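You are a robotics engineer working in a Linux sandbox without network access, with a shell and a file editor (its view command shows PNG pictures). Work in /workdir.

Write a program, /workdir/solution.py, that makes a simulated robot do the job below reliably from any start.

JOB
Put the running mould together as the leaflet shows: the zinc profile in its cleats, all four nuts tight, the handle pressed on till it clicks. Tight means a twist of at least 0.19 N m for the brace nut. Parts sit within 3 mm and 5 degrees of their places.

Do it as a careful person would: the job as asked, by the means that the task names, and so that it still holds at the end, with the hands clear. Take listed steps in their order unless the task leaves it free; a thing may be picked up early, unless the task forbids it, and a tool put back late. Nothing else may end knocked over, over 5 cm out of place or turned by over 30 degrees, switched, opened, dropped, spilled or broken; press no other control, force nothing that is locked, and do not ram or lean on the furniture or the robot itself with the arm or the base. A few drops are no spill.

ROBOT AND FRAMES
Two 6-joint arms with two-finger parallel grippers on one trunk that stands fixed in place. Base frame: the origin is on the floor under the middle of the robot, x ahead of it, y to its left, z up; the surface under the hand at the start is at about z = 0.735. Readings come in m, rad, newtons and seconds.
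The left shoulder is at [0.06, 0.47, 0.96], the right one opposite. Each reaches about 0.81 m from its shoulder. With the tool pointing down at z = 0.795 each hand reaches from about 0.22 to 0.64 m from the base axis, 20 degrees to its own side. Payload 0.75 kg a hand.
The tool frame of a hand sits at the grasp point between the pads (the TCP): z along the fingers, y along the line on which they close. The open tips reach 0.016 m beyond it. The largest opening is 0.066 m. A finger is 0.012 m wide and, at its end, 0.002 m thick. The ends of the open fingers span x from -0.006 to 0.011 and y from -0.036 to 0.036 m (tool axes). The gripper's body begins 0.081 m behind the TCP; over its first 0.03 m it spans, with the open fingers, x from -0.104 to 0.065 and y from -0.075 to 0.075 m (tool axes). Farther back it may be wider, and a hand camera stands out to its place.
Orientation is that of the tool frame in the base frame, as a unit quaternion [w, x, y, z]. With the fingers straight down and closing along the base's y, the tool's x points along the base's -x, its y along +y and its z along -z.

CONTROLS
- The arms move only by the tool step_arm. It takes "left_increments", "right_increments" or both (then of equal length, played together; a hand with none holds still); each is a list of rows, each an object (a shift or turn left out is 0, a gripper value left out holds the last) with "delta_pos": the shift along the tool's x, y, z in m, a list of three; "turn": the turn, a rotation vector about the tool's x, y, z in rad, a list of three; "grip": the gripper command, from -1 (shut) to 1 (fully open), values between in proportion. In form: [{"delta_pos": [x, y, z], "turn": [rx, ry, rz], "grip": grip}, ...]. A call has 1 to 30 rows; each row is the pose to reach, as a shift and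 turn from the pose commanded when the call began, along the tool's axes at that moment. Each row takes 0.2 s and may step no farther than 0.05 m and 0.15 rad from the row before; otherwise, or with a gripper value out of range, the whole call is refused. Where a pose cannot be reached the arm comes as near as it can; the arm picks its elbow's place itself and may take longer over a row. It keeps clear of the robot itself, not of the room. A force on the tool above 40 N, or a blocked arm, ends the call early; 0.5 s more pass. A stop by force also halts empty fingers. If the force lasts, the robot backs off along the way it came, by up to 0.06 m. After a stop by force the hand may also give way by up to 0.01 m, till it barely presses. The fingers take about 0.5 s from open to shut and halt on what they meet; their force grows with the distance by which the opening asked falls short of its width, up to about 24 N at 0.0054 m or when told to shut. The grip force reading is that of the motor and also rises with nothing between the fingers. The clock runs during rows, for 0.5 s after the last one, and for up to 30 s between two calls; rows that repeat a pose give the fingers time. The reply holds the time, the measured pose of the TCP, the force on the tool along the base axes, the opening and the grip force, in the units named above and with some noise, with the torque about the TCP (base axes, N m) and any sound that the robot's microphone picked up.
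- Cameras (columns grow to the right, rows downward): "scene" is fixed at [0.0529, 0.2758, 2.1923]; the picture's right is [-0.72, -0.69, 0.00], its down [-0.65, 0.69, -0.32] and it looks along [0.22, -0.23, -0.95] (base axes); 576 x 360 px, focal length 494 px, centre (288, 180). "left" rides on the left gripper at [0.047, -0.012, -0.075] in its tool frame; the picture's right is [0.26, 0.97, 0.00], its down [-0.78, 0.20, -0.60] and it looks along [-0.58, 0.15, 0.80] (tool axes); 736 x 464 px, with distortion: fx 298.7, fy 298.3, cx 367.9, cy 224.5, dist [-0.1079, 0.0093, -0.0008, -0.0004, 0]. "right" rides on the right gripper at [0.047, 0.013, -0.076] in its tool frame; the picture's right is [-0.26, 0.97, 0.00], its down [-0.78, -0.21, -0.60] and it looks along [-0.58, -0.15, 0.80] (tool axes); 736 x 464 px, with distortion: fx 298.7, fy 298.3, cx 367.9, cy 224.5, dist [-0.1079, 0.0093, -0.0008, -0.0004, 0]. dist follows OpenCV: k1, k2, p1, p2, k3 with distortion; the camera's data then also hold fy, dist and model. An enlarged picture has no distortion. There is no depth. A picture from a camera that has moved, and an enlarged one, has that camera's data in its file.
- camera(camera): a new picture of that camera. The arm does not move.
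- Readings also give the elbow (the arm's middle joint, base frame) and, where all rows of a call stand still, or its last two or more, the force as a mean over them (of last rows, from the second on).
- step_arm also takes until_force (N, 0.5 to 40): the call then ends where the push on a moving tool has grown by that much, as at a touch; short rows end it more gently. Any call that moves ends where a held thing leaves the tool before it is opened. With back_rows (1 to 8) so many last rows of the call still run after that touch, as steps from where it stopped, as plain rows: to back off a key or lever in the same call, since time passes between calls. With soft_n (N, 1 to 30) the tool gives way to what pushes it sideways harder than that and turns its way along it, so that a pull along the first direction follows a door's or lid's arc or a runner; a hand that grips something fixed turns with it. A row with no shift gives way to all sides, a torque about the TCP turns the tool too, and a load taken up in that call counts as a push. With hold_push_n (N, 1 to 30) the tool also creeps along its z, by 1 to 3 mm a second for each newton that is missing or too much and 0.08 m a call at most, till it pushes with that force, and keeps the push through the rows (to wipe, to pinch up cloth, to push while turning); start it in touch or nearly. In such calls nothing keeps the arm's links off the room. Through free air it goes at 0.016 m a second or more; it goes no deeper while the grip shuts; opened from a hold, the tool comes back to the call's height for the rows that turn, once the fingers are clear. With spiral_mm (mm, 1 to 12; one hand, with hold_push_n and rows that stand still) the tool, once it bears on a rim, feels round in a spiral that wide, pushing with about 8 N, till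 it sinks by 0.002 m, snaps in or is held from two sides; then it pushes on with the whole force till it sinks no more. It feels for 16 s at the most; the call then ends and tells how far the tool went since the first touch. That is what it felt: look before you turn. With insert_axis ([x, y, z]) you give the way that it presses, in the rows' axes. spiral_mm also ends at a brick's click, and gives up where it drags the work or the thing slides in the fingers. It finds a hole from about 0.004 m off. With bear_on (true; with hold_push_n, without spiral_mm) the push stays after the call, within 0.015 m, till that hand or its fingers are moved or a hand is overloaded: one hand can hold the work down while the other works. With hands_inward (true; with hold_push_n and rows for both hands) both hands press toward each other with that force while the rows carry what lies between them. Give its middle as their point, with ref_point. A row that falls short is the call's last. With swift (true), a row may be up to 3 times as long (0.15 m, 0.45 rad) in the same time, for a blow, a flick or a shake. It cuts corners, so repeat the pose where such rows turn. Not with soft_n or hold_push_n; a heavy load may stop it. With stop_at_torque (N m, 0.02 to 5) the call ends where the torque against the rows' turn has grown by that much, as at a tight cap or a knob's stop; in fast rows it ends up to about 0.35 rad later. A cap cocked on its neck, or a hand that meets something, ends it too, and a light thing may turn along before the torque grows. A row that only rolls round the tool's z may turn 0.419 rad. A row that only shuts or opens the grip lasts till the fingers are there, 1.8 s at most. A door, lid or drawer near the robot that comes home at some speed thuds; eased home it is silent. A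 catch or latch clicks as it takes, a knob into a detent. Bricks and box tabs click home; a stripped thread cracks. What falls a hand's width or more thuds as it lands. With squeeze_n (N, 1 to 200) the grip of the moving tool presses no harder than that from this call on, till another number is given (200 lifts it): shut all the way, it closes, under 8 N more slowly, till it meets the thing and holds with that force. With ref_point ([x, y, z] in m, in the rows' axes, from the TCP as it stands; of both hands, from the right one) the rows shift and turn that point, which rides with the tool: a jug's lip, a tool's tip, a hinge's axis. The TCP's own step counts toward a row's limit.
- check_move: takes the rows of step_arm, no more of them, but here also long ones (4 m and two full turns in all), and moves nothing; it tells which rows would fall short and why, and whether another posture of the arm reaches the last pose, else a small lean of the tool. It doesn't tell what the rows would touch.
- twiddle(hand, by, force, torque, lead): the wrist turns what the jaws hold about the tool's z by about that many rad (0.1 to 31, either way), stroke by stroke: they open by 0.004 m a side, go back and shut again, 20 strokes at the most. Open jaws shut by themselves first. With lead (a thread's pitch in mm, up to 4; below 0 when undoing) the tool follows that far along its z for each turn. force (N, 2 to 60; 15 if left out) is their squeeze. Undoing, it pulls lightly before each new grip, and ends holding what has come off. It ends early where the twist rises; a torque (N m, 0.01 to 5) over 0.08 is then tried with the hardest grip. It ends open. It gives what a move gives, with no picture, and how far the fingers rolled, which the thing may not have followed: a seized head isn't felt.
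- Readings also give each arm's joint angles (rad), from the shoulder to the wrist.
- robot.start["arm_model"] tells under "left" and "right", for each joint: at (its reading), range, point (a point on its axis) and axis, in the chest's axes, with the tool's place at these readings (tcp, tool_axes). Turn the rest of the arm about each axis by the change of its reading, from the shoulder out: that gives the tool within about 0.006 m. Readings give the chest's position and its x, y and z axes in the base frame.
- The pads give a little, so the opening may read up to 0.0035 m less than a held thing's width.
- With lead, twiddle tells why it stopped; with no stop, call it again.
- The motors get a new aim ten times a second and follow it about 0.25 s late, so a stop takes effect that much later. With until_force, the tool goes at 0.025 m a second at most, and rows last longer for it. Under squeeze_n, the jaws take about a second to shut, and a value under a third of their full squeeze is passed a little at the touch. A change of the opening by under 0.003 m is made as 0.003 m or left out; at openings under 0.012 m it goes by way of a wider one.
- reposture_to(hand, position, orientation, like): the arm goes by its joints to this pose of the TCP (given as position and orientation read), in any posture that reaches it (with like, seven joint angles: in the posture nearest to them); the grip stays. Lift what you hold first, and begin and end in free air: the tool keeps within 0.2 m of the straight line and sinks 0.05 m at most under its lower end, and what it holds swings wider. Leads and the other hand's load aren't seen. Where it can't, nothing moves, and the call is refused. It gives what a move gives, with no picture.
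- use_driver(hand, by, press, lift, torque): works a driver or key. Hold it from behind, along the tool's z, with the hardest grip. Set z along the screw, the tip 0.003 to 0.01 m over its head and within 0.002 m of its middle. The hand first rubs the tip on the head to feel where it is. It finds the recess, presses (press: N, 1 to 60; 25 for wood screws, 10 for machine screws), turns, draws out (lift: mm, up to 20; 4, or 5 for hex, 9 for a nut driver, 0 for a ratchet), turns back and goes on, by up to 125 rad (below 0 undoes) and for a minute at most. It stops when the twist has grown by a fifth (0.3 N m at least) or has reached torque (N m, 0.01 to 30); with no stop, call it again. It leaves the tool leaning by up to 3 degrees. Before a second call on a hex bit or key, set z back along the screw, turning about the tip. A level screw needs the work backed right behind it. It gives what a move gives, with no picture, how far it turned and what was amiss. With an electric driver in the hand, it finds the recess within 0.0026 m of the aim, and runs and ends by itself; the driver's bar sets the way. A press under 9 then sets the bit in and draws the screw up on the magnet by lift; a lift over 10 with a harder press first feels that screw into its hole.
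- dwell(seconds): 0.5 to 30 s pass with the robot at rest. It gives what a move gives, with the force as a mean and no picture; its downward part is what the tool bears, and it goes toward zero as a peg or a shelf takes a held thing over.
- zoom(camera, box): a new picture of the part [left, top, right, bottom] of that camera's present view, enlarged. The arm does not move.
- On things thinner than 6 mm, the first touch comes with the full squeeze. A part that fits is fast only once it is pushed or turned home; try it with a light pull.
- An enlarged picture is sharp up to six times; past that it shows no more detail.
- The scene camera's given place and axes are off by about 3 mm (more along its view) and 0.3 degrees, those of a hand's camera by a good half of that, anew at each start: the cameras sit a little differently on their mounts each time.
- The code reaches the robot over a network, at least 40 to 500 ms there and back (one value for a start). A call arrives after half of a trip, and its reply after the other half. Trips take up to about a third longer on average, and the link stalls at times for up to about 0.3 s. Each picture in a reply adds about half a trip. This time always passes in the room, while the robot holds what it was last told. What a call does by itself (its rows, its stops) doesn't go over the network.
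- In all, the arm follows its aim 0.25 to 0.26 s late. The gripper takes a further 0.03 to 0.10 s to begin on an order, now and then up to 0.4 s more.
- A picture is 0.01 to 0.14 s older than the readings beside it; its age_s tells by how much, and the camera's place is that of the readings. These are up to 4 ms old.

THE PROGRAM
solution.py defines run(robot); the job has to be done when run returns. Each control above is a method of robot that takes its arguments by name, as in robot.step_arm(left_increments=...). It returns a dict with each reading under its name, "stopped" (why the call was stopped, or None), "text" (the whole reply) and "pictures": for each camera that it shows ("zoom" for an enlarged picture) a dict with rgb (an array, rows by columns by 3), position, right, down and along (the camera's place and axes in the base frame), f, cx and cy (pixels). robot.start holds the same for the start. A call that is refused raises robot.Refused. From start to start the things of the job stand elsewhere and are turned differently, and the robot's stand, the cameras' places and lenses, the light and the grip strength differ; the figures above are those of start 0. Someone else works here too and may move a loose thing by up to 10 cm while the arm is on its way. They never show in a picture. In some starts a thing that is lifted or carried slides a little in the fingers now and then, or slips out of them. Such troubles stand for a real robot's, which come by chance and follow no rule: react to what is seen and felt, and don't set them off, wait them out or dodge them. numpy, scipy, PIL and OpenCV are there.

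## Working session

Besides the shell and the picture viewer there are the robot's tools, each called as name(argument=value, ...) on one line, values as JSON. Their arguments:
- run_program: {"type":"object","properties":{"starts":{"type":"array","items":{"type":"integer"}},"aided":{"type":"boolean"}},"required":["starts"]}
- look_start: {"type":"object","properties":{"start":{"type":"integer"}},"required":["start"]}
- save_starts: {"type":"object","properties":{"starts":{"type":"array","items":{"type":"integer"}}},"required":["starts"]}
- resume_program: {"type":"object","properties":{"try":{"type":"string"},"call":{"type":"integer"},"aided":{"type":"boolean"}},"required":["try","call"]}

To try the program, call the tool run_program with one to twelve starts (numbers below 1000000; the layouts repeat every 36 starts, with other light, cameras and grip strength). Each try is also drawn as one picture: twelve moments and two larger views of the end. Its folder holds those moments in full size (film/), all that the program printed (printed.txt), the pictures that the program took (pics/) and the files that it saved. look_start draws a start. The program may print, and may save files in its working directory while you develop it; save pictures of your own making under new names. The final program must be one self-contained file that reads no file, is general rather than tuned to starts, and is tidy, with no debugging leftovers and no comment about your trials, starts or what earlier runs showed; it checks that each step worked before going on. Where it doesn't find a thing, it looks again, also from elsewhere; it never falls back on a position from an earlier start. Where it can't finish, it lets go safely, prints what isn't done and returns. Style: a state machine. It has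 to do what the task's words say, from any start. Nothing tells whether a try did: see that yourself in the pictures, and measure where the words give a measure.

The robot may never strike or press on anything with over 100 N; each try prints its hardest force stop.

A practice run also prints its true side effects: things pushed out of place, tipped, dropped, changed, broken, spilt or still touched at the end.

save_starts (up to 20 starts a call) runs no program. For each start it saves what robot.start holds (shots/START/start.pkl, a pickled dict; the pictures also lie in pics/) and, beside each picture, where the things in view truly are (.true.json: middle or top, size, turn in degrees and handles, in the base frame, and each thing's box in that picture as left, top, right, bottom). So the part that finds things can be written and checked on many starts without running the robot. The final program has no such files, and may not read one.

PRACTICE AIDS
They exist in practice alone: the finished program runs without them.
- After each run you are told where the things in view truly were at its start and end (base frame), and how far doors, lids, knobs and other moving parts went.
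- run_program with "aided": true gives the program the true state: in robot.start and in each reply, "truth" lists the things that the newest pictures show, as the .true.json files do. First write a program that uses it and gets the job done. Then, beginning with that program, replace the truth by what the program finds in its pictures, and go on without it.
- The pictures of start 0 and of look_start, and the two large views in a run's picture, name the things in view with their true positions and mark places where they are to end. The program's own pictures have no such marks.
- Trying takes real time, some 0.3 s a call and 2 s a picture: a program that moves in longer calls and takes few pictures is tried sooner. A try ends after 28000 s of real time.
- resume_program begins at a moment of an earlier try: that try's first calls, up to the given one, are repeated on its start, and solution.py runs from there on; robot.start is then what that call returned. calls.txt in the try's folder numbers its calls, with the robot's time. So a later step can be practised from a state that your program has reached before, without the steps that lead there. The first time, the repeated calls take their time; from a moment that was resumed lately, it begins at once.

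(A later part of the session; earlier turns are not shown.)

```bash
cd /workdir && cat src/a_base.py src/b_shapes.py
```

```text
"""Puts the running mould together with two soft-jointed arms and their hand cameras.

Scene   keeps the pose of every part and the errors of both arms in one Kalman filter, fed by model edges.
Eyes    points the hand cameras and finds the parts.
Planner chooses grasps and paths that are in reach and clear of everything.
Job     is the state machine that goes through the leaflet's steps and checks each of them.
"""
import itertools
from collections import namedtuple

import cv2
import numpy as np
from scipy.spatial import ConvexHull
from scipy.spatial.transform import Rotation

MM = 1e-3
DEG = np.pi / 180
X, Y, Z = np.eye(3)


class Failed(Exception):
    """A step did not work out."""


# ---------------------------------------------------------------- poses (4 x 4, alone or stacked)

def pose(R=np.eye(3), p=(0, 0, 0)):
    R, p = np.asarray(R, float), np.asarray(p, float)
    T = np.zeros(np.broadcast_shapes(R.shape[:-2], p.shape[:-1]) + (4, 4))
    T[..., :3, :3], T[..., :3, 3], T[..., 3, 3] = R, p, 1
    return T


def shift(p):
    return pose(p=p)


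def rotation(vector):
    vector = np.asarray(vector, float)
    return Rotation.from_rotvec(vector.reshape(-1, 3)).as_matrix().reshape(vector.shape + (3,))


def spin(axis, angle):
    return pose(rotation(np.multiply.outer(angle, axis)))


def turn_of(T):
    return Rotation.from_matrix(T[..., :3, :3].reshape(-1, 3, 3)).as_rotvec().reshape(T.shape[:-2] + (3,))


def inv(T):
    R = np.swapaxes(T[..., :3, :3], -1, -2)
    return pose(R, -(R @ T[..., :3, 3:])[..., 0])


def carry(T, points):
    points = np.asarray(points, float)
    moved = points @ np.swapaxes(T[..., :3, :3], -1, -2)
    return moved + (T[..., :3, 3] if points.ndim == 1 else T[..., None, :3, 3])


def nudged(T, x):
    """T shifted by x[:3] and turned by x[3:] about its own origin, both along the outer axes."""
    return pose(rotation(x[..., 3:]) @ T[..., :3, :3], T[..., :3, 3] + x[..., :3])


def offset(T, goal):
    """The nudge that takes T to the goal."""
    return np.concatenate([goal[..., :3, 3] - T[..., :3, 3], turn_of(goal @ inv(T))], -1)


def norm(v):
    return np.linalg.norm(v, axis=-1)


def unit(v):
    return v / np.maximum(norm(v), 1e-12)[..., None]


def angle_between(a, b):
    return np.arccos(np.clip(np.sum(unit(a) * unit(b), -1), -1, 1))


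def heading(T):
    return np.arctan2(T[..., 1, 0], T[..., 0, 0])


def combinations(*values):
    return np.array(list(itertools.product(*values)), float).T


def sigmas(mm, deg):
    return np.r_[np.broadcast_to(mm, 3) * MM, np.broadcast_to(deg, 3) * DEG]


# ---------------------------------------------------------------- shapes (drawn in mm)

COLOURS = {'wood': (205, 165, 108), 'batten': (180, 148, 98), 'board': (88, 80, 73), 'table': (185, 148, 95),
           'cleat': (150, 82, 42), 'zinc': (125, 125, 122), 'steel': (150, 148, 145), 'brass': (170, 135, 48),
           'red': (165, 40, 32), 'hole': (45, 28, 15), 'black': (30, 28, 24), 'paper': (225, 222, 215)}


class Solid:
    """A convex piece. Its edges are looked for in pictures unless it is only a backdrop."""

    def __init__(self, corners, stuff, backdrop=False):
        self.corners = np.array(corners, float) * MM
        self.stuff, self.backdrop = stuff, backdrop
        hull = ConvexHull(self.corners)
        self.planes = hull.equations[np.unique(hull.equations.round(6), axis=0, return_index=True)[1]]
        ends, faces = [], []
        for i, (triangle, neighbours) in enumerate(zip(hull.simplices, hull.neighbors)):
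            for k, j in enumerate(neighbours):
                if j > i and hull.equations[i, :3] @ hull.equations[j, :3] < 1 - 1e-8:
                    ends.append(np.delete(triangle, k))
                    faces.append([hull.equations[i], hull.equations[j]])
        self.ends, self.faces = self.corners[np.array(ends)], np.array(faces)
        self.sharp = angle_between(self.faces[:, 0, :3], self.faces[:, 1, :3]) > 28 * DEG
        self.triangles = self.corners[hull.simplices]
        self.centre = (self.corners.min(0) + self.corners.max(0)) / 2
        self.radius = norm(self.corners - self.centre).max()

    def hit(self, origin, rays):
        """Distance along each ray to the piece (inf for a miss), and the normal there."""
        slope = rays @ self.planes[:, :3].T
        slope[np.abs(slope) < 1e-12] = 1e-12
        t = -(self.planes[:, :3] @ origin + self.planes[:, 3]) / slope
        entering = np.where(slope < 0, t, -np.inf)
        face = entering.argmax(1)
        enter = entering[np.arange(len(rays)), face]
        met = (enter < np.where(slope > 0, t, np.inf).min(1)) & (enter > 0)
        return np.where(met, enter, np.inf), self.planes[face, :3]


def box(xs, ys, zs, stuff, backdrop=False):
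    return Solid(list(itertools.product(xs, ys, zs)), stuff, backdrop)


def lathe(profile, stuff, x=0, y=0, sides=32, backdrop=False):
    angles = np.arange(sides) * 2 * np.pi / sides
    return Solid([(x + r * np.cos(a), y + r * np.sin(a), z) for z, r in profile for a in angles], stuff, backdrop)


def plate(xs, top, undersides, stuff):
    """A plate in convex strips, each given by the (y, z) along its underside."""
    return [Solid([(x, y, z) for x in xs for y, z in under + [(under[0][0], top), (under[-1][0], top)]], stuff)
            for under in undersides]


def bore(z, outward, radius, x=0):
    return lathe([(z - 0.1 * outward, radius), (z + 0.02 * outward, radius)], 'hole', x, sides=16)


def stud(x, y):
    return lathe([(84, 3), (104.6, 3), (105.6, 2.1)], 'steel', x, y, 16)


def board_shape():
    solids = [box((-179.5, 179.5), (-450, 450), (-9, 0), 'board'),
              box((-193, 600), (-900, 900), (-40, -9), 'table', backdrop=True)]
    solids += [box((10, 119.5), (y - 5, y + 5), (0, 8), 'batten') for y in (250.4, 350.4)]
    solids += [box((4.4 + s * 1.5, 4.4 + s * 9.5), (-370.4, -220.4), (0, 18), 'batten') for s in (-1, 1)]
    solids += [box((89.7 + s * 9.6, 89.7 + s * 17.4), (y - 6, y + 6), (0, 15), 'batten')
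               for s in (-1, 1) for y in (-215.4, -420)]
    return solids + [lathe([(0, 3), (12, 3)], 'batten', -50, y, 12, backdrop=True) for y in (280, 360)]


def slipper_shape():
    solids = [box((-125, 125), (-25, 25), (0, 13), 'wood')]
    for s in (-1, 1):
        solids += [box((s * 9.7, s * 125), (-25, 25), (13, 23), 'wood'), stud(s * 100, 0),
                   lathe([(23, 3), (84, 3)], 'batten', s * 100, 0, 16)]
    return solids


def stock_shape():
    solids = plate((-9, 9), 84, [[(42, 0), (27.8, 0), (25.8, 3)], [(25.8, 13.3), (-25.8, 13.3)],
                                 [(-25.8, 3), (-27.8, 0), (-41.8, 0)], [(-41.8, 51), (-69.5, 51)],
                                 [(-69.5, 51), (-99.8, 26.3), (-130, 25.4)], [(-130, 25.4), (-156.3, 11.6)],
                                 [(-156.3, 0), (-182, 0)]], 'wood')
    solids += [stud(0, -100), stud(0, -158), lathe([(84, 4), (93.8, 4), (96, 2.5)], 'steel', 0, 5.5, 16)]
    for outer, slot, lip in ((-27, -33.5, -39.8), (-173, -166.5, -160.2)):
        solids += [box((-9, -12.2), (outer, slot), (1, 84), 'cleat'), box((-12.2, -16.7), (outer, lip), (1, 81), 'cleat')]
    return solids


def zinc_shape():
    body = plate((-1, 1), 79, [[(-66, 3), (-64, 0), (-52, 0)], [(-52, 2), (-45, 2.3), (-40, 5), (-29, 13.3)],
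                               [(-29, 13.3), (-16, 15.3)],
                               [(-16, 11), (-5, 11), (2, 11.8), (9, 13.5), (16, 16.5), (22, 20.5), (26, 25), (32.5, 41)],
                               [(32.5, 41), (53.7, 41)], [(53.7, 0), (64, 0), (66, 3)]], 'zinc')
    return body + [Solid([(x, y, z) for x in (-1, 1) for y, z in ((66, 79), (64.2, 101.6), (39.8, 101.6), (38, 79))], 'zinc')]


def brace_shape(half):
    arc = np.linspace(-np.pi / 2, np.pi / 2, 13)
    rim = [(s * (half + 11.2 * np.cos(a)), 11.2 * np.sin(a), z) for s in (-1, 1) for a in arc for z in (0, 10)]
    return [Solid(rim, 'wood')] + [bore(z, way, 3.6, s * half) for s in (-1, 1) for z, way in ((10, 1), (0, -1))]


def pillar_shape():
    return [lathe([(0, 11), (60.9, 11)], 'cleat'), bore(60.9, 1, 3.65), bore(0, -1, 3.65)]


def nut_shape():
    return [lathe([(5, 12.75), (16, 12.75)], 'brass'), lathe([(0, 7.9), (5, 7.9)], 'brass'),
            bore(16, 1, 3.35), bore(0, -1, 3.35)]


def handle_shape():
    return [lathe([(0, 10.85), (14, 10.85)], 'red'), lathe([(14, 10.85), (25.2, 15.35), (35.1, 15.35), (41, 10.9)], 'red'),
            bore(0, -1, 4.1)]


def leaflet_shape():
    return [Solid([(x + t, y, z) for x, z in ((0, 0), (140, 262)) for t in (0, 4) for y in (-210, 210)], 'paper')]


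def finger_shape(side):
    """One finger, with its pad on the plane y = 0 of the tool's frame."""
    pieces = [[(-3.5, 17, 0, 3), (9, 17, 0, 3), (-17, -58, 2, 21), (-15, -64, 2, 21), (24, -44, 1.5, 21), (0, -25, 1, 18)],
              [(23, -42, 1.5, 23), (30, -49, 1.5, 23), (32, -56, 1.5, 23), (26, -66, 1.5, 23), (-14, -64, 2, 23)],
              [(x, z, 2.5, 24) for x in (-14, 25) for z in (-62, -95)]]
    return [Solid([(x, side * y, z) for x, z, *ys in piece for y in ys], 'black', True) for piece in pieces]


FINGERS = {side: finger_shape(side) for side in (-1, 1)}
PALM = [box((-40, 40), (-75, 75), (-125, -81), 'black', True), box((-104, -40), (-32, 32), (-128, -81), 'black', True),
        lathe([(-235, 38), (-125, 38)], 'black', sides=12, backdrop=True)]
CAMERA_CASE = box((40, 80), (-40, 40), (-125, -68), 'black', True)

FOREARM = lathe([(-30, 42), (335, 42)], 'black', sides=12, backdrop=True)
```

```bash
cd /workdir && cat src/c_picture.py src/d_scene.py
```

```text
# ---------------------------------------------------------------- pictures

GAMMA = 1.2


class Picture:
    """A hand camera's picture with its lens. Its pose rides on the camera's estimate until it is pinned."""

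    def __init__(self, data, arm):
        self.rgb, self.arm = np.asarray(data['rgb']), arm
        self.size = np.array(self.rgb.shape[1::-1])
        self.focal = np.array([data['f'], data.get('fy', data['f'])])
        self.centre = np.array([data['cx'], data['cy']]) - 0.5
        self.lens = np.array(data.get('dist', np.zeros(5)), float)
        u, _, vt = np.linalg.svd(np.array([data['right'], data['down'], data['along']], float).T)
        self.mount = inv(arm.reading @ shift(arm.lens_place)) @ pose(u @ vt, data['position'])
        self.anchor, self.blurred, self.blockers = arm.camera, {}, None

    @property
    def pose(self):
        return self.anchor.world @ self.mount

    def pin(self, node):
        """Ties the picture to a thing that stays put, so that it can be used after the arms have moved on."""
        self.blockers = [body for arm in self.arm.scene.arms for body in arm.bodies()]
        self.anchor, self.mount = node, inv(node.world) @ self.pose
        return self

    def pixels(self, points):
        """Pixels of points that are given in the camera's frame."""
        x, y = (points[..., k] / np.maximum(points[..., 2], 1e-4) for k in (0, 1))
        if self.lens.any():
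            k1, k2, p1, p2, _ = self.lens
            r2 = np.minimum(x * x + y * y, 4.0)
            gain = 1 + k1 * r2 + k2 * r2 * r2
            x, y = (x * gain + 2 * p1 * x * y + p2 * (r2 + 2 * x * x), y * gain + p1 * (r2 + 2 * y * y) + 2 * p2 * x * y)
        return np.stack([x, y], -1) * self.focal + self.centre

    def project(self, points):
        return self.pixels(carry(inv(self.pose), points))

    def rays(self, uv):
        uv = np.atleast_2d(np.asarray(uv, float))
        points = np.c_[(uv - self.centre) / self.focal, np.ones(len(uv))]
        for _ in range(12 if self.lens.any() else 0):
            points[:, :2] += (uv - self.pixels(points)) / self.focal
        return unit(points) @ self.pose[:3, :3].T

    def inside(self, uv, margin=3):
        return np.all((uv > margin) & (uv < self.size - 1 - margin), -1)

    def sample(self, uv, blur=0.7):
        """Colours, lifted a little off black, at a two-dimensional array of pixels."""
        if blur not in self.blurred:
            self.blurred[blur] = cv2.GaussianBlur(self.rgb.astype(np.float32), (0, 0), blur) + 12
        return cv2.remap(self.blurred[blur], uv.astype(np.float32), None, cv2.INTER_LINEAR,
                         borderMode=cv2.BORDER_REPLICATE)


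def cast(bodies, origin, rays):
    """Distance, expected log colour and body number of the first piece that each ray meets."""
    depth, owner = np.full(len(rays), np.inf), np.full(len(rays), -1)
    colour = np.zeros((len(rays), 3))
    for number, (solids, T) in enumerate(bodies):
        start, ways = carry(inv(T), origin), rays @ T[:3, :3]
        for solid in solids:
            to = solid.centre - start
            near = np.flatnonzero(to @ to - np.maximum(ways @ to, 0) ** 2 < solid.radius ** 2)
            if len(near):
                t, normal = solid.hit(start, ways[near])
                first = t < depth[near]
                light = 0.55 + 0.45 * np.maximum(normal[first] @ T[2, :3], -0.5)
                k = near[first]
                depth[k], owner[k], colour[k] = t[first], number, np.outer(light, COLOURS[solid.stuff])
    return depth, np.log(colour + 12), owner


def tinted(step):
    """A step in log colour, with its hue counting for more than its brightness."""
    return 2.0 * step - 1.3 * step.mean(-1, keepdims=True)


def likeness(step, expected):
    """A colour step's part along the expected one. As light and shade are unsure, reversed brightness counts too."""
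    reversed_ = expected - 2 * expected.mean(-1, keepdims=True)
    return np.maximum(np.sum(step * expected, -1), 0.55 * np.sum(step * reversed_, -1))


class Outline:
    """Points on the visible edges of a body, with the step in colour that is expected across each."""

    def __init__(self, picture, body, others, most=260):
        solids, T = body
        self.picture, camera = picture, picture.pose
        view = inv(camera) @ T
        eye = inv(view)[:, 3]
        ends = []
        for solid in solids:
            front = solid.faces @ eye > 0
            if not solid.backdrop:
                ends.append(solid.ends[np.where(solid.sharp, front.any(1), front[:, 0] != front[:, 1])])
        a, b = np.concatenate(ends).transpose(1, 0, 2)
        count = np.clip(norm(b - a) / norm(eye[:3] - (a + b) / 2) * picture.focal[0] / 3 + 0.7, 1, 600).astype(int)
        edge = np.repeat(np.arange(len(a)), count)
        share = (np.arange(len(edge)) - np.repeat(np.cumsum(count) - count, count) + 0.5) / count[edge]
        self.points, self.along = a[edge] + (b - a)[edge] * share[:, None], unit(b - a)[edge]
        self.step = np.zeros_like(self.points)
        seen = carry(view, self.points)
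        self.keep((seen[:, 2] > 0.02) & picture.inside(picture.pixels(seen), 5), 3 * most)
        self.hidden = 1.0
        if len(self):
            uv, across = self.place(T)
            to = carry(T, self.points) - camera[:3, 3]
            rays = np.concatenate([unit(to), picture.rays(uv - 0.8 * across), picture.rays(uv + 0.8 * across)])
            depth, colour, owner = (v.reshape((3, len(self)) + v.shape[1:])
                                    for v in cast([body] + others, camera[:3, 3], rays))
            self.step = tinted(colour[2] - colour[1])
            self.hidden = np.mean((owner[0] > 0) & (depth[0] < norm(to) - 1 * MM))
            self.keep((depth[0] > norm(to) - 0.4 * MM) & (depth[1:].min(0) > norm(to) - 10 * MM)
                      & np.isfinite(depth[1:]).all(0) & (norm(self.step) > 0.12), most)

    def __len__(self):
        return len(self.points)

    def keep(self, mask, most):
        k = np.flatnonzero(mask)
        if len(k) > most:
            k = k[np.linspace(0, len(k) - 1, most).astype(int)]
        self.points, self.along, self.step = self.points[k], self.along[k], self.step[k]

    def place(self, T):
        """Pixels of the points, and the directions across the edges, for one or many poses of the body."""
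        view = inv(self.picture.pose) @ T
        uv = self.picture.pixels(carry(view, self.points))
        tangent = unit(self.picture.pixels(carry(view, self.points + 1e-5 * self.along)) - uv)
        return uv, tangent[..., ::-1] * (-1, 1)

    def scores(self, poses, gap):
        """How well each pose of the body agrees with the picture, looking gap pixels to both sides of the edges."""
        blur, scores = max(0.7, 2 ** np.floor(np.log2(gap / 2))), []
        for first in range(0, len(poses), 1000):
            uv, across = self.place(poses[first:first + 1000])
            step = tinted(np.log(self.picture.sample(uv + gap * across, blur) / self.picture.sample(uv - gap * across, blur)))
            agreement = likeness(step, unit(self.step)) / (norm(step) + 0.25)
            scores.append(np.mean(agreement * self.picture.inside(uv), -1))
        return np.concatenate(scores)

    def slopes(self, T):
        """Pixels that each point moves across its edge for a nudge of the body."""
        uv, across = self.place(T)
        points = carry(T, self.points)
        g = np.sum((self.picture.project(points + 1e-6 * np.eye(3)[:, None]) - uv) * across, -1).T / 1e-6
        return np.c_[g, np.cross(points - T[:3, 3], g)]

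    def match(self, T, reach):
        """How many pixels across its edge each point is seen, and how clearly."""
        uv, across = self.place(T)
        line = self.picture.sample(uv[:, None] + np.arange(-reach - 2, reach + 3)[:, None] * across[:, None])
        line = (line / line.mean(1, keepdims=True)) ** GAMMA / GAMMA
        response = likeness(tinted(line[:, 2:] - line[:, :-2]) / 2, unit(self.step)[:, None])
        steps, middle = np.arange(-reach, reach + 1), response[:, 1:-1]
        peak = (middle >= response[:, :-2]) & (middle >= response[:, 2:])
        k = np.where(peak, np.sqrt(np.maximum(middle, 0)) * np.exp(-0.6 * (steps / reach) ** 2), -1).argmax(1)
        rows = np.arange(len(k))
        a, b, c = (response[rows, k + i] for i in range(3))
        found = steps[k] + np.clip(0.5 * (a - c) / np.minimum(a - 2 * b + c, -1e-9), -0.5, 0.5)
        return found, np.where(peak[rows, k], np.clip((b - 0.012) / 0.04, 0, 1), 0)


# ---------------------------------------------------------------- the estimate of the scene

def twist_block(T, axes, about):
    """The nudge at the point 'about' that follows from a nudge of T along the given axes."""
    return np.block([[axes, np.cross(axes.T, about - T[:3, 3]).T], [np.zeros((3, 3)), axes]])


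class Node:
    """A frame whose pose in its parent's frame is uncertain."""

    def __init__(self, scene, parent, local, spread):
        self.scene, self.span = scene, scene.enrol(self, 6)
        self.attach(parent, local, spread)

    def attach(self, parent, local, spread):
        self.parent, self.local = parent, local
        self.scene.fade(self.span, 0, spread)

    def loosen(self, spread, pivot=None):
        """Allows for a chance shift, and a chance turn about the pivot (in the parent's frame)."""
        root = twist_block(self.local if pivot is None else shift(pivot), np.eye(3), self.local[:3, 3]) * spread
        self.scene.covariance[self.span, self.span] += root @ root.T

    @property
    def world(self):
        return self.local if self.parent is None else self.parent.world @ self.local

    @property
    def place(self):
        return self.world[:3, 3]

    def twists(self, about):
        if self.parent is None:
            matrix, axes = np.zeros((6, len(self.scene.covariance))), np.eye(3)
        else:
            matrix, axes = self.parent.twists(about), self.parent.world[:3, :3]
        matrix[:, self.span] = twist_block(self.world, axes, about)
        return matrix

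    def correct(self, x):
        self.local = nudged(self.local, x)


class Part(Node):
    """A thing on the table. Round parts have their axis along z."""

    def __init__(self, scene, name, kind, solids):
        super().__init__(scene, None, pose(), np.zeros(6))
        self.name, self.kind, self.solids = name, kind, solids
        self.round = kind in ('pillar', 'nut', 'handle')
        self.corners = np.concatenate([solid.corners for solid in solids if not solid.backdrop])
        self.middle = (self.corners.min(0) + self.corners.max(0)) / 2
        self.radius = norm(self.corners - self.middle).max()
        self.known, self.seat = False, None

    @property
    def centre(self):
        return carry(self.world, self.middle)

    @property
    def body(self):
        return self.solids, self.world


class Scene:
    """All uncertain frames and their joint covariance."""

    def __init__(self):
        self.members, self.parts, self.arms = [], [], []
        self.covariance = np.zeros((0, 0))
        self.random = np.random.default_rng(0)

    def enrol(self, member, size):
        self.members.append(member)
        self.covariance = np.pad(self.covariance, (0, size))
        return slice(len(self.covariance) - size, len(self.covariance))

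    def add(self, name, kind, solids):
        self.parts.append(Part(self, name, kind, solids))
        return self.parts[-1]

    def fade(self, span, kept, spread):
        self.covariance[span] *= kept
        self.covariance[:, span] *= kept
        self.covariance[span, span] += (1 - kept ** 2) * np.diag(spread ** 2)

    def correct(self, x):
        for member in self.members:
            if x[member.span].any():
                member.correct(x[member.span])

    def bodies(self, picture, without=None):
        """All that may show in the picture."""
        parts = [part.body for part in self.parts if part.known and part is not without]
        return parts + (picture.blockers or [body for arm in self.arms for body in arm.bodies()])

    def doubt(self, node, base, about):
        """Root of the covariance of the node's pose against the base's, and the gain that maps it to all states."""
        relative = node.twists(about) - base.twists(about)
        root = np.linalg.cholesky(relative @ self.covariance @ relative.T + 1e-12 * np.eye(6))
        return root, np.linalg.solve(root, relative @ self.covariance).T

    def fit(self, picture, part, least=0.45):
        """Corrects the estimate by the part's edges. Gives their share that was found, or None if it is out of view."""
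        outline = Outline(picture, part.body, self.bodies(picture, part))
        if len(outline) < 12:
            return None
        root, gain = self.doubt(part, picture.anchor, part.place)
        u = self.search(outline, part.world, root)
        self.correct(gain @ u)
        share, information = 0.0, None
        for attempt, reach in enumerate((5, 3, 3)):
            if attempt == 1 or (attempt == 0 and norm(outline.slopes(part.world) @ root @ u) > 2 * len(outline) ** 0.5):
                outline = Outline(picture, part.body, self.bodies(picture, part))
            if len(outline) < 12:
                share = None
                break
            step, information, share = self.refine(outline, part.world, root, u, reach)
            self.correct(gain @ step)
            u = u + step
        if share is None or share < least or norm(u) > 7:
            self.correct(-gain @ u)
            return share and min(share, least / 2)
        self.covariance -= gain @ (np.eye(6) - np.linalg.inv(information)) @ gain.T
        return share

    def search(self, outline, T, root):
        """The best-scoring correction, in standard deviations, from ever narrower random trials."""
        slopes = outline.slopes(T) @ root
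        mean, cloud = np.zeros(6), np.eye(6) * 1.5
        for _ in range(9):
            width = np.sqrt(np.mean(np.sum((slopes @ cloud) ** 2, 1)))
            if width < 1.5:
                break
            trials = mean + self.random.standard_normal((400, 6)) @ cloud.T
            trials[0] = mean
            scores = outline.scores(nudged(T, trials @ root.T), np.clip(width / 3, 1.5, 12))
            best = trials[np.argsort(0.002 * np.sum(trials ** 2, 1) - scores)[:24]]
            weights = np.linspace(1, 0.05, len(best)) ** 2
            mean = np.average(best, 0, weights)
            cloud = np.linalg.cholesky(1.2 * np.cov(best.T, aweights=weights) + 0.05 * cloud @ cloud.T)
        return mean

    @staticmethod
    def refine(outline, T, root, u, reach):
        """A robust least-squares step from u, the information that it rests on, and the share of edge that agrees."""
        found, clear = outline.match(T, reach)
        slopes = outline.slopes(T)
        noise = np.hypot(0.3, 0.15 * MM * norm(slopes[:, :3]))
        slopes, step = slopes @ root, np.zeros(6)
        for width in np.linspace(reach / 2, 0, 7):
            agreeing = clear / (1 + ((found - slopes @ step) / np.maximum(width, 2.5 * noise)) ** 2) ** 2
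            weights = agreeing / noise ** 2 / max(2, agreeing.sum() / 20)
            information = np.eye(6) + (slopes.T * weights) @ slopes
            step = np.linalg.solve(information, (slopes.T * weights) @ found - u)
        return step, information, np.mean(clear * (np.abs(found - slopes @ step) < np.maximum(1.2, 3 * noise)))

    def absorb(self, picture):
        """Fits every known part to the picture, the best-anchored first. Gives the share of edge found for each."""
        eye = picture.pose[:3, 3]
        parts = sorted((part for part in self.parts if part.known),
                       key=lambda part: (part.kind != 'board', -part.radius / norm(part.centre - eye)))
        return {part: self.fit(picture, part) for part in parts}
```

```bash
cd /workdir && cat src/e_arm.py src/f_space.py
```

```text
# ---------------------------------------------------------------- the arms

LINKS = np.array([(0, 0, 0), (0, 0, 0), (0.06, 0, 0.3), (0, 0, 0.3), (0, 0, 0), (0, 0, 0)])
WRIST_TO_TOOL = 0.1997
LOWEST = np.array([-0.9, -1.6, 0.55, -1.9, 0.3, -2.85])
HIGHEST = np.array([1.9, 1.1, 2.8, 1.9, 2.1, 2.85])
HOME = np.array([0.0, -0.25, 1.8, 0.0, 1.55, 0.0])
SAG = np.array([0.5, 26, 5, 0, 1, 0]) * 1e-3  # a joint rests within its FRICTION of this far from its aim
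FRICTION = np.array([3, 21.5, 5, 2.5, 3, 3.5]) * 1e-3
LEARN = 0.4
DOWN = spin(Y, np.pi)
OPEN = 0.066


class Arm:
    """An arm: its kinematics with the errors learnt so far, and moves that allow for its joints' friction."""

    def __init__(self, rig, scene, side):
        self.rig, self.scene, self.side = rig, scene, side
        start, sign = rig.robot.start, 1 if side == 'right' else -1
        self.shoulder = np.array(start['chest position']) + (0.06, -0.47 * sign, 0)
        self.axes = np.array([sign * Z, Y, Y, sign * Z, Y, sign * Z])
        self.errors = np.zeros(9)
        self.span = scene.enrol(self, 9)
        scene.fade(self.span, 0, np.r_[np.array([0.6, 0.5, 0.6, 2, 2.2, 3]) * DEG, np.full(3, 3.5 * MM)])
        self.hand = Node(scene, self, pose(), sigmas(0.5, 0.12))
        self.q = None
        self.read(start)
        self.lens_place = carry(inv(self.reading), start['pictures'][side]['position'])
        self.camera = Node(scene, self.hand, shift(self.lens_place), sigmas(1.8, 0.3))
        self.view = Picture(start['pictures'][side], self)
        self.aim, self.synced = self.q.copy(), False
        self.sag = SAG
        self.load = None
        scene.arms.append(self)

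    def frames(self, q):
        """The frames of the six joints and of the tool, without the errors."""
        frames = [shift(self.shoulder)]
        for k in range(6):
            frames.append(frames[-1] @ shift(LINKS[k]) @ spin(self.axes[k], q[..., k]))
        return frames[1:] + [frames[-1] @ shift(WRIST_TO_TOOL * Z)]

    def solve(self, T):
        """Joint angles for a pose of the tool, without the errors; NaN beyond reach."""
        wrist = T[..., :3, 3] - T[..., :3, 2] * WRIST_TO_TOOL - self.shoulder
        upper, fore, kink = norm(LINKS[2]), norm(LINKS[3]), np.arctan2(LINKS[2, 0], LINKS[2, 2])
        cosine = (norm(wrist) ** 2 - upper ** 2 - fore ** 2) / (2 * upper * fore)
        bend = np.arccos(np.clip(cosine, -1, 1))
        swing = np.arctan2(wrist[..., 1], wrist[..., 0])
        pitch = (np.arctan2(norm(wrist[..., :2]), wrist[..., 2]) - kink
                 - np.arctan2(fore * np.sin(bend), upper + fore * np.cos(bend)))
        rest = inv(spin(Z, swing) @ spin(Y, pitch + bend + kink)) @ T
        sign = self.axes[0, 2]
        q = np.stack([sign * swing, pitch, bend + kink, sign * np.arctan2(rest[..., 1, 2], rest[..., 0, 2]),
                      np.arccos(np.clip(rest[..., 2, 2], -1, 1)), sign * np.arctan2(rest[..., 2, 1], -rest[..., 2, 0])], -1)
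        return np.where(np.abs(cosine)[..., None] > 1, np.nan, q)

    def tool_at(self, q):
        return shift(self.errors[6:]) @ self.frames(q + self.errors[:6])[-1] @ self.hand.local

    def joints_for(self, T):
        return self.solve(shift(-self.errors[6:]) @ T @ inv(self.hand.local)) - self.errors[:6]

    @staticmethod
    def margin(q):
        """How far the joints are from their limits; negative beyond them."""
        return np.nan_to_num(np.minimum(q - LOWEST, HIGHEST - q).min(-1), nan=-1.0)

    def read(self, reply):
        w, x, y, z = reply[self.side + '_orientation']
        self.reading = pose(Rotation.from_quat([x, y, z, w]).as_matrix(), reply[self.side + '_position'])
        self.width, self.squeeze = reply[self.side + '_width'], reply[self.side + '_grasp_force']
        self.force = np.array(reply[self.side + '_wrist_force'])
        rough, q = np.delete(reply[self.side + '_joint angles'], 2), self.solve(self.reading)
        q = q if np.all(np.abs(q - rough) < 0.05) else rough
        if self.q is not None:
            kept = np.exp(-np.sum(np.maximum(np.abs(q - self.q) - 0.002, 0)) / 1.2)
            self.scene.fade(self.hand.span, kept, sigmas(0.5, 0.12))
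            self.hand.local = nudged(pose(), kept * offset(pose(), self.hand.local))
        self.q = q
        self.remainder = inv(self.frames(q)[-1]) @ self.reading
        self.correct(np.zeros(9))

    def correct(self, x):
        self.errors = self.errors + x
        self.joints = shift(self.errors[6:]) @ np.array(self.frames(self.q + self.errors[:6]))
        self.world = self.joints[-1] @ self.remainder

    def twists(self, about):
        axes = np.einsum('kij,kj->ki', self.joints[:6, :3, :3], self.axes)
        matrix = np.zeros((6, len(self.scene.covariance)))
        matrix[:, self.span] = np.c_[np.c_[np.cross(axes, about - self.joints[:6, :3, 3]), axes].T, np.eye(6)[:, :3]]
        return matrix

    @property
    def tool(self):
        return self.hand.world

    def bodies(self):
        tool = self.tool
        fingers = [(FINGERS[side], tool @ shift(side * self.width / 2 * Y)) for side in (-1, 1)]
        return fingers + [(PALM, tool), ([FOREARM], self.joints[2])]

    def send(self, aims, width=None, **options):
        """Commands these joint angles, a row for each."""
        for first in range(0, len(aims), 30):
            chunk = np.array(aims[first:first + 30])
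            steps = inv(self.frames(self.aim)[-1]) @ self.frames(chunk)[-1]
            rows = [{'delta_pos': step[:3, 3].tolist(), 'turn': turn_of(step).tolist()} for step in steps]
            if width is not None:
                for row in rows:
                    row['grip'] = float(np.clip(2 * width / OPEN - 1, -1, 1))
            reply = self.rig.call('step_arm', **{self.side + '_increments': rows}, **options)
            self.aim = chunk[-1]
            if reply['stopped']:
                self.lose_aim()
                break
        return reply

    def lose_aim(self):
        self.aim, self.synced = self.q - SAG, False

    def sync(self):
        """Makes the commanded pose known again. The hand has to be in free air."""
        if not self.synced:
            aim = np.clip(self.q - SAG - FRICTION, LOWEST - 0.1, HIGHEST + 0.05)
            T = self.frames(aim)[-1]
            self.rig.call('reposture_to', hand=self.side, position=T[:3, 3].tolist(),
                          orientation=np.roll(Rotation.from_matrix(T[:3, :3]).as_quat(), 1).tolist(),
                          like=np.insert(aim, 2, 0).tolist())
            self.aim, self.synced = aim, True

    def paced(self, aims, pace):
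        """The same way from the present aim, in rows of at most pace metres."""
        rows, last = [], self.aim
        for aim in aims:
            trace = self.frames(last + np.linspace(0, 1, 9)[:, None] * (aim - last))[-1]
            steps = offset(trace[:-1], trace[1:])
            count = int(np.ceil(8 * max(norm(steps[:, :3]).max() / pace, norm(steps[:, 3:]).max() / 0.13, 1e-3)))
            rows += [last + (aim - last) * (k + 1) / count for k in range(count)]
            last = aim
        return rows

    def follow(self, path, pace=0.04, width=None, **options):
        """Goes through these joint angles, each commanded beyond by what its friction will hold back."""
        aims, last, resting = [], self.q, self.q
        lag = np.clip(self.q - self.aim, self.sag - FRICTION, self.sag + FRICTION)
        for q in path:
            moving = np.abs(q - resting) > 8e-4
            before, lag = lag, np.where(moving, self.sag - np.sign(q - resting) * FRICTION, lag)
            aims += [last - lag, q - lag] if np.abs(lag - before).max() > 0.01 else [q - lag]
            last, resting = q, np.where(moving, q, resting)
        aims = self.paced(aims, pace)
        return self.send(aims + aims[-1:], width, **options)

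    def glide(self, goal, pace=0.01, width=None, **options):
        """Takes the tool along a straight line to the goal."""
        whole = offset(self.tool, goal)
        count = int(np.ceil(norm(whole[:3]) / pace + 1e-6))
        path = self.joints_for(nudged(self.tool, np.outer(np.arange(1, count + 1) / count, whole)))
        if self.margin(path[-1]) < -0.1 or np.isnan(path).any():
            raise Failed('out of the %s hand\'s reach' % self.side)
        return self.follow(path, 2 * pace, width, **options)

    def edge(self, goal, point, free=True):
        """One small step that brings a point of the tool's frame to where the goal puts it, by the surest joints.

        In free air the joints' sag is learnt from how far they went.
        """
        here = carry(self.tool, point)
        weights = 1 / sigmas((0.25, 0.25, 0.6), (0.5, 0.5, 0.2))
        wanted = np.r_[carry(goal, point) - here, offset(self.tool, goal)[3:]] * weights
        slopes = self.twists(here)[:, self.span][:, :6] * weights[:, None]
        choices = []
        for shoulder, elbow in itertools.product((0, 1), (0, 1)):
            used = slopes * (1, shoulder, elbow, 1, 1, 1)
            change = np.linalg.solve(used.T @ used + np.eye(6) / 0.025 ** 2, used.T @ wanted)
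            reverses = change[1] * (self.q - self.aim - self.sag)[1] > 0
            choices.append((np.sum((used @ change - wanted) ** 2) + 0.5 * shoulder + 2.5 * elbow + 5 * reverses, change))
        change = min(choices, key=lambda choice: choice[0])[1]
        way = np.sign(change) * (np.abs(change) > np.array([0.6, 0.5, 1, 1, 1, 1.5]) * 1e-3)
        aim = np.where(way, self.q + change - self.sag + way * FRICTION, self.aim)
        if not self.send(self.paced([aim], 0.015))['stopped'] and free:
            lag = self.q - self.aim
            self.sag = self.sag + LEARN * np.abs(way) * np.clip(lag - self.sag + way * FRICTION, -0.01, 0.01)

    def settle(self, goal, point, within, tries=8):
        """Edges until a point of the tool's frame is where the goal puts it. Gives the miss, with height counting less."""
        for attempt in range(tries + 1):
            miss = norm((carry(goal, point) - carry(self.tool, point)) * (1, 1, 0.4))
            if attempt == tries or (miss < within and norm(offset(self.tool, goal)[3:] * (1, 1, 2.5)) < 1 * DEG):
                return miss
            self.edge(goal, point)

    def grip(self, width, **options):
        return self.send([self.aim] * 3, width, **options)


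class Rig:
    """The robot with both arms; every reply updates their readings."""

    def __init__(self, robot, scene):
        self.robot, self.heard = robot, ''
        self.left, self.right = self.arms = [Arm(self, scene, side) for side in ('left', 'right')]

    def call(self, control, **arguments):
        reply = getattr(self.robot, control)(**arguments)
        for arm in self.arms:
            if arm.side + '_position' in reply:
                arm.read(reply)
        return reply

    def other(self, arm):
        return self.left if arm is self.right else self.right

    def photograph(self, arm):
        return Picture(self.call('camera', camera=arm.side)['pictures'][arm.side], arm)

    def enlarge(self, arm, point, radius):
        """An enlarged picture of what lies within the radius of the point."""
        view = arm.view
        half = view.size * np.clip(radius * view.focal[1] / norm(point - arm.camera.place) / view.size[1], 0.085, 0.49)
        middle = np.clip(view.project(point), half, view.size - half)
        area = np.r_[middle - half, middle + half].astype(int).tolist()
        return Picture(self.call('zoom', camera=arm.side, box=area)['pictures']['zoom'], arm)


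# ---------------------------------------------------------------- free space and paths

def skin(solids, spacing):
    """Points on the pieces' surfaces, about spacing mm apart."""
    points = []
    for a, b, c in np.concatenate([solid.triangles for solid in solids]):
        steps = np.linspace(0, 1, int(max(norm(b - a), norm(c - a)) / (spacing * MM) * 1.5) + 2)
        u, v = (w.reshape(-1, 1) for w in np.meshgrid(steps, steps))
        points.append((a + u * (b - a) + v * (c - a))[(u + v)[:, 0] < 1.001])
    points = np.concatenate([solid.corners for solid in solids] + points)
    return points[np.unique(np.round(points / (spacing * MM)), axis=0, return_index=True)[1]]


FINGER_SKIN = {side: np.concatenate([skin(FINGERS[side][:1], 5), skin(FINGERS[side][1:], 10)]) for side in (-1, 1)}
PALM_SKIN = np.concatenate([skin(PALM[:2] + [CAMERA_CASE], 11), skin(PALM[2:], 30)])
FOREARM_SKIN = skin([FOREARM], 35)
TRUNK = ([box((-300, 110), (-330, 330), (0, 1000), 'black', True)], pose())
FAR = 0.04


def gaps(points, bodies, standing=True):
    """Least distance, up to FAR, of each set of points from the bodies. Standing bodies reach down to the floor."""
    flat = points.reshape(-1, 3)
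    gap = np.full(len(flat), FAR)

    def beyond(subset, corners):
        low, high = corners.min(0) - standing * Z, corners.max(0)
        distance = np.maximum(low - flat[subset], flat[subset] - high).max(1)
        return subset[distance < gap[subset]], distance[distance < gap[subset]]

    for solids, T in bodies:
        pieces = [carry(T, solid.corners) for solid in solids]
        top = max(corners[:, 2].max() for corners in pieces)
        near = beyond(np.flatnonzero(flat[:, 2] < top + FAR), np.concatenate(pieces))[0]
        for solid, corners in zip(solids, pieces):
            subset, distance = beyond(near, corners)
            if len(subset):
                planes = solid.planes @ inv(T)
                planes = planes[(planes[:, 2] > -0.3) | (not standing)]
                distance = np.maximum(distance, (flat[subset] @ planes[:, :3].T + planes[:, 3]).max(1))
                gap[subset] = np.minimum(gap[subset], distance)
    return gap.reshape(points.shape[:-1]).min(-1)


class Space:
    """Tells where a hand has room, and takes it there."""

    def __init__(self, rig, scene):
        self.rig, self.scene = rig, scene
        self.fixtures = [TRUNK]

    def obstacles(self, without=()):
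        return self.fixtures + [part.body for part in self.scene.parts if part.known and part not in without
                                and not any(part is arm.load for arm in self.rig.arms)]

    def room(self, arm, q, width, obstacles, load=None):
        """The arm's least distance from the obstacles at each of these sets of joint angles."""
        fingers = np.concatenate([FINGER_SKIN[side] + side * width / 2 * Y for side in (-1, 1)])
        fingers = fingers if load is None else np.concatenate([fingers, load])
        result = []
        for first in range(0, len(q), 200):
            some = q[first:first + 200]
            tool, forearm = arm.tool_at(some), arm.frames(some)[2]
            bulk = np.concatenate([carry(tool, PALM_SKIN), carry(forearm, FOREARM_SKIN)], 1)
            result.append(np.minimum(gaps(carry(tool, fingers), obstacles), gaps(bulk, obstacles) - 5 * MM))
        return np.concatenate(result) if result else np.zeros(0)

    def apart(self, arm, q, other_q=None):
        """The arm's least distance from the other arm at each of these sets of joint angles."""
        other = self.rig.other(arm)
        other_q = other.q if other_q is None else other_q
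        tool = other.tool_at(other_q)
        bodies = [(FINGERS[side], tool @ shift(side * OPEN / 2 * Y)) for side in (-1, 1)]
        bodies += [(PALM + [CAMERA_CASE], tool), ([FOREARM], other.frames(other_q)[2])]
        bodies += [(other.load.solids, tool @ other.load.local)] if other.load else []
        points = np.concatenate([PALM_SKIN] + [FINGER_SKIN[side][::4] + side * OPEN / 2 * Y for side in (-1, 1)])
        points = np.concatenate([carry(arm.tool_at(q), points), carry(arm.frames(q)[2], FOREARM_SKIN)], 1)
        return gaps(points, bodies, standing=False)

    @staticmethod
    def raised(arm, T, rise):
        """Joint angles for the pose lifted by rise, drawn towards the shoulder as far as the reach demands."""
        T = shift(rise * Z) @ T
        inward = unit((arm.shoulder - T[:3, 3] + T[:3, 2] * WRIST_TO_TOOL) * (1, 1, 0))
        q = arm.joints_for(shift(np.outer(np.arange(0, 0.2, 0.002), inward)) @ T)
        q = q[np.argmax(np.nan_to_num(q[:, 2]) >= LOWEST[2])]
        return np.clip(q, LOWEST - 0.05, HIGHEST + 0.05)

    def route(self, arm, goal):
        """The lowest way to these joint angles that is well clear of everything."""
        ends = arm.tool_at(np.array([arm.q, goal]))
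        load = carry(arm.load.local, skin(arm.load.solids, 10)) if arm.load else None
        obstacles, best = self.obstacles(), (-np.inf, None)
        for height in (None, 0.88, 0.93, 0.98, 1.03, 1.08):
            stops = [] if height is None else [self.raised(arm, T, max(height - T[2, 3], 0)) for T in ends]
            stops = np.array([arm.q] + stops + [goal])
            if np.isnan(stops).any():
                continue
            way = np.concatenate([np.linspace(a, b, int(np.abs(b - a).max() / 0.04) + 2) for a, b in zip(stops, stops[1:])])
            room = np.minimum(self.room(arm, way, arm.width, obstacles, load), self.apart(arm, way))
            strayed = norm(arm.tool_at(way)[:, None, :2, 3] - ends[:, :2, 3])
            wanted = np.clip(np.minimum(room[[0, -1]] + 0.3 * strayed - 2 * MM, 0.022).min(1), -1, 1)
            best = max(best, ((room - wanted).min(), list(stops[1:])), key=lambda choice: choice[0])
            if best[0] >= 0:
                break
        if best[0] < -0.014:
            raise Failed('no free way for the %s hand' % arm.side)
        return best[1]

    def travel(self, arm, goal, width=None):
        """Takes the hand through free air to these joint angles."""
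        for _ in range(3):
            arm.sync()
            arm.sag = SAG
            reply = arm.follow(self.route(arm, goal), 0.025 if arm.load else 0.04, width)
            if not reply['stopped'] and np.abs(arm.q - goal).max() < 0.06:
                return
            arm.synced = False
            if arm.load and arm.width < 0.4 * MM:
                break
        raise Failed('the %s hand did not get to its place' % arm.side)
```

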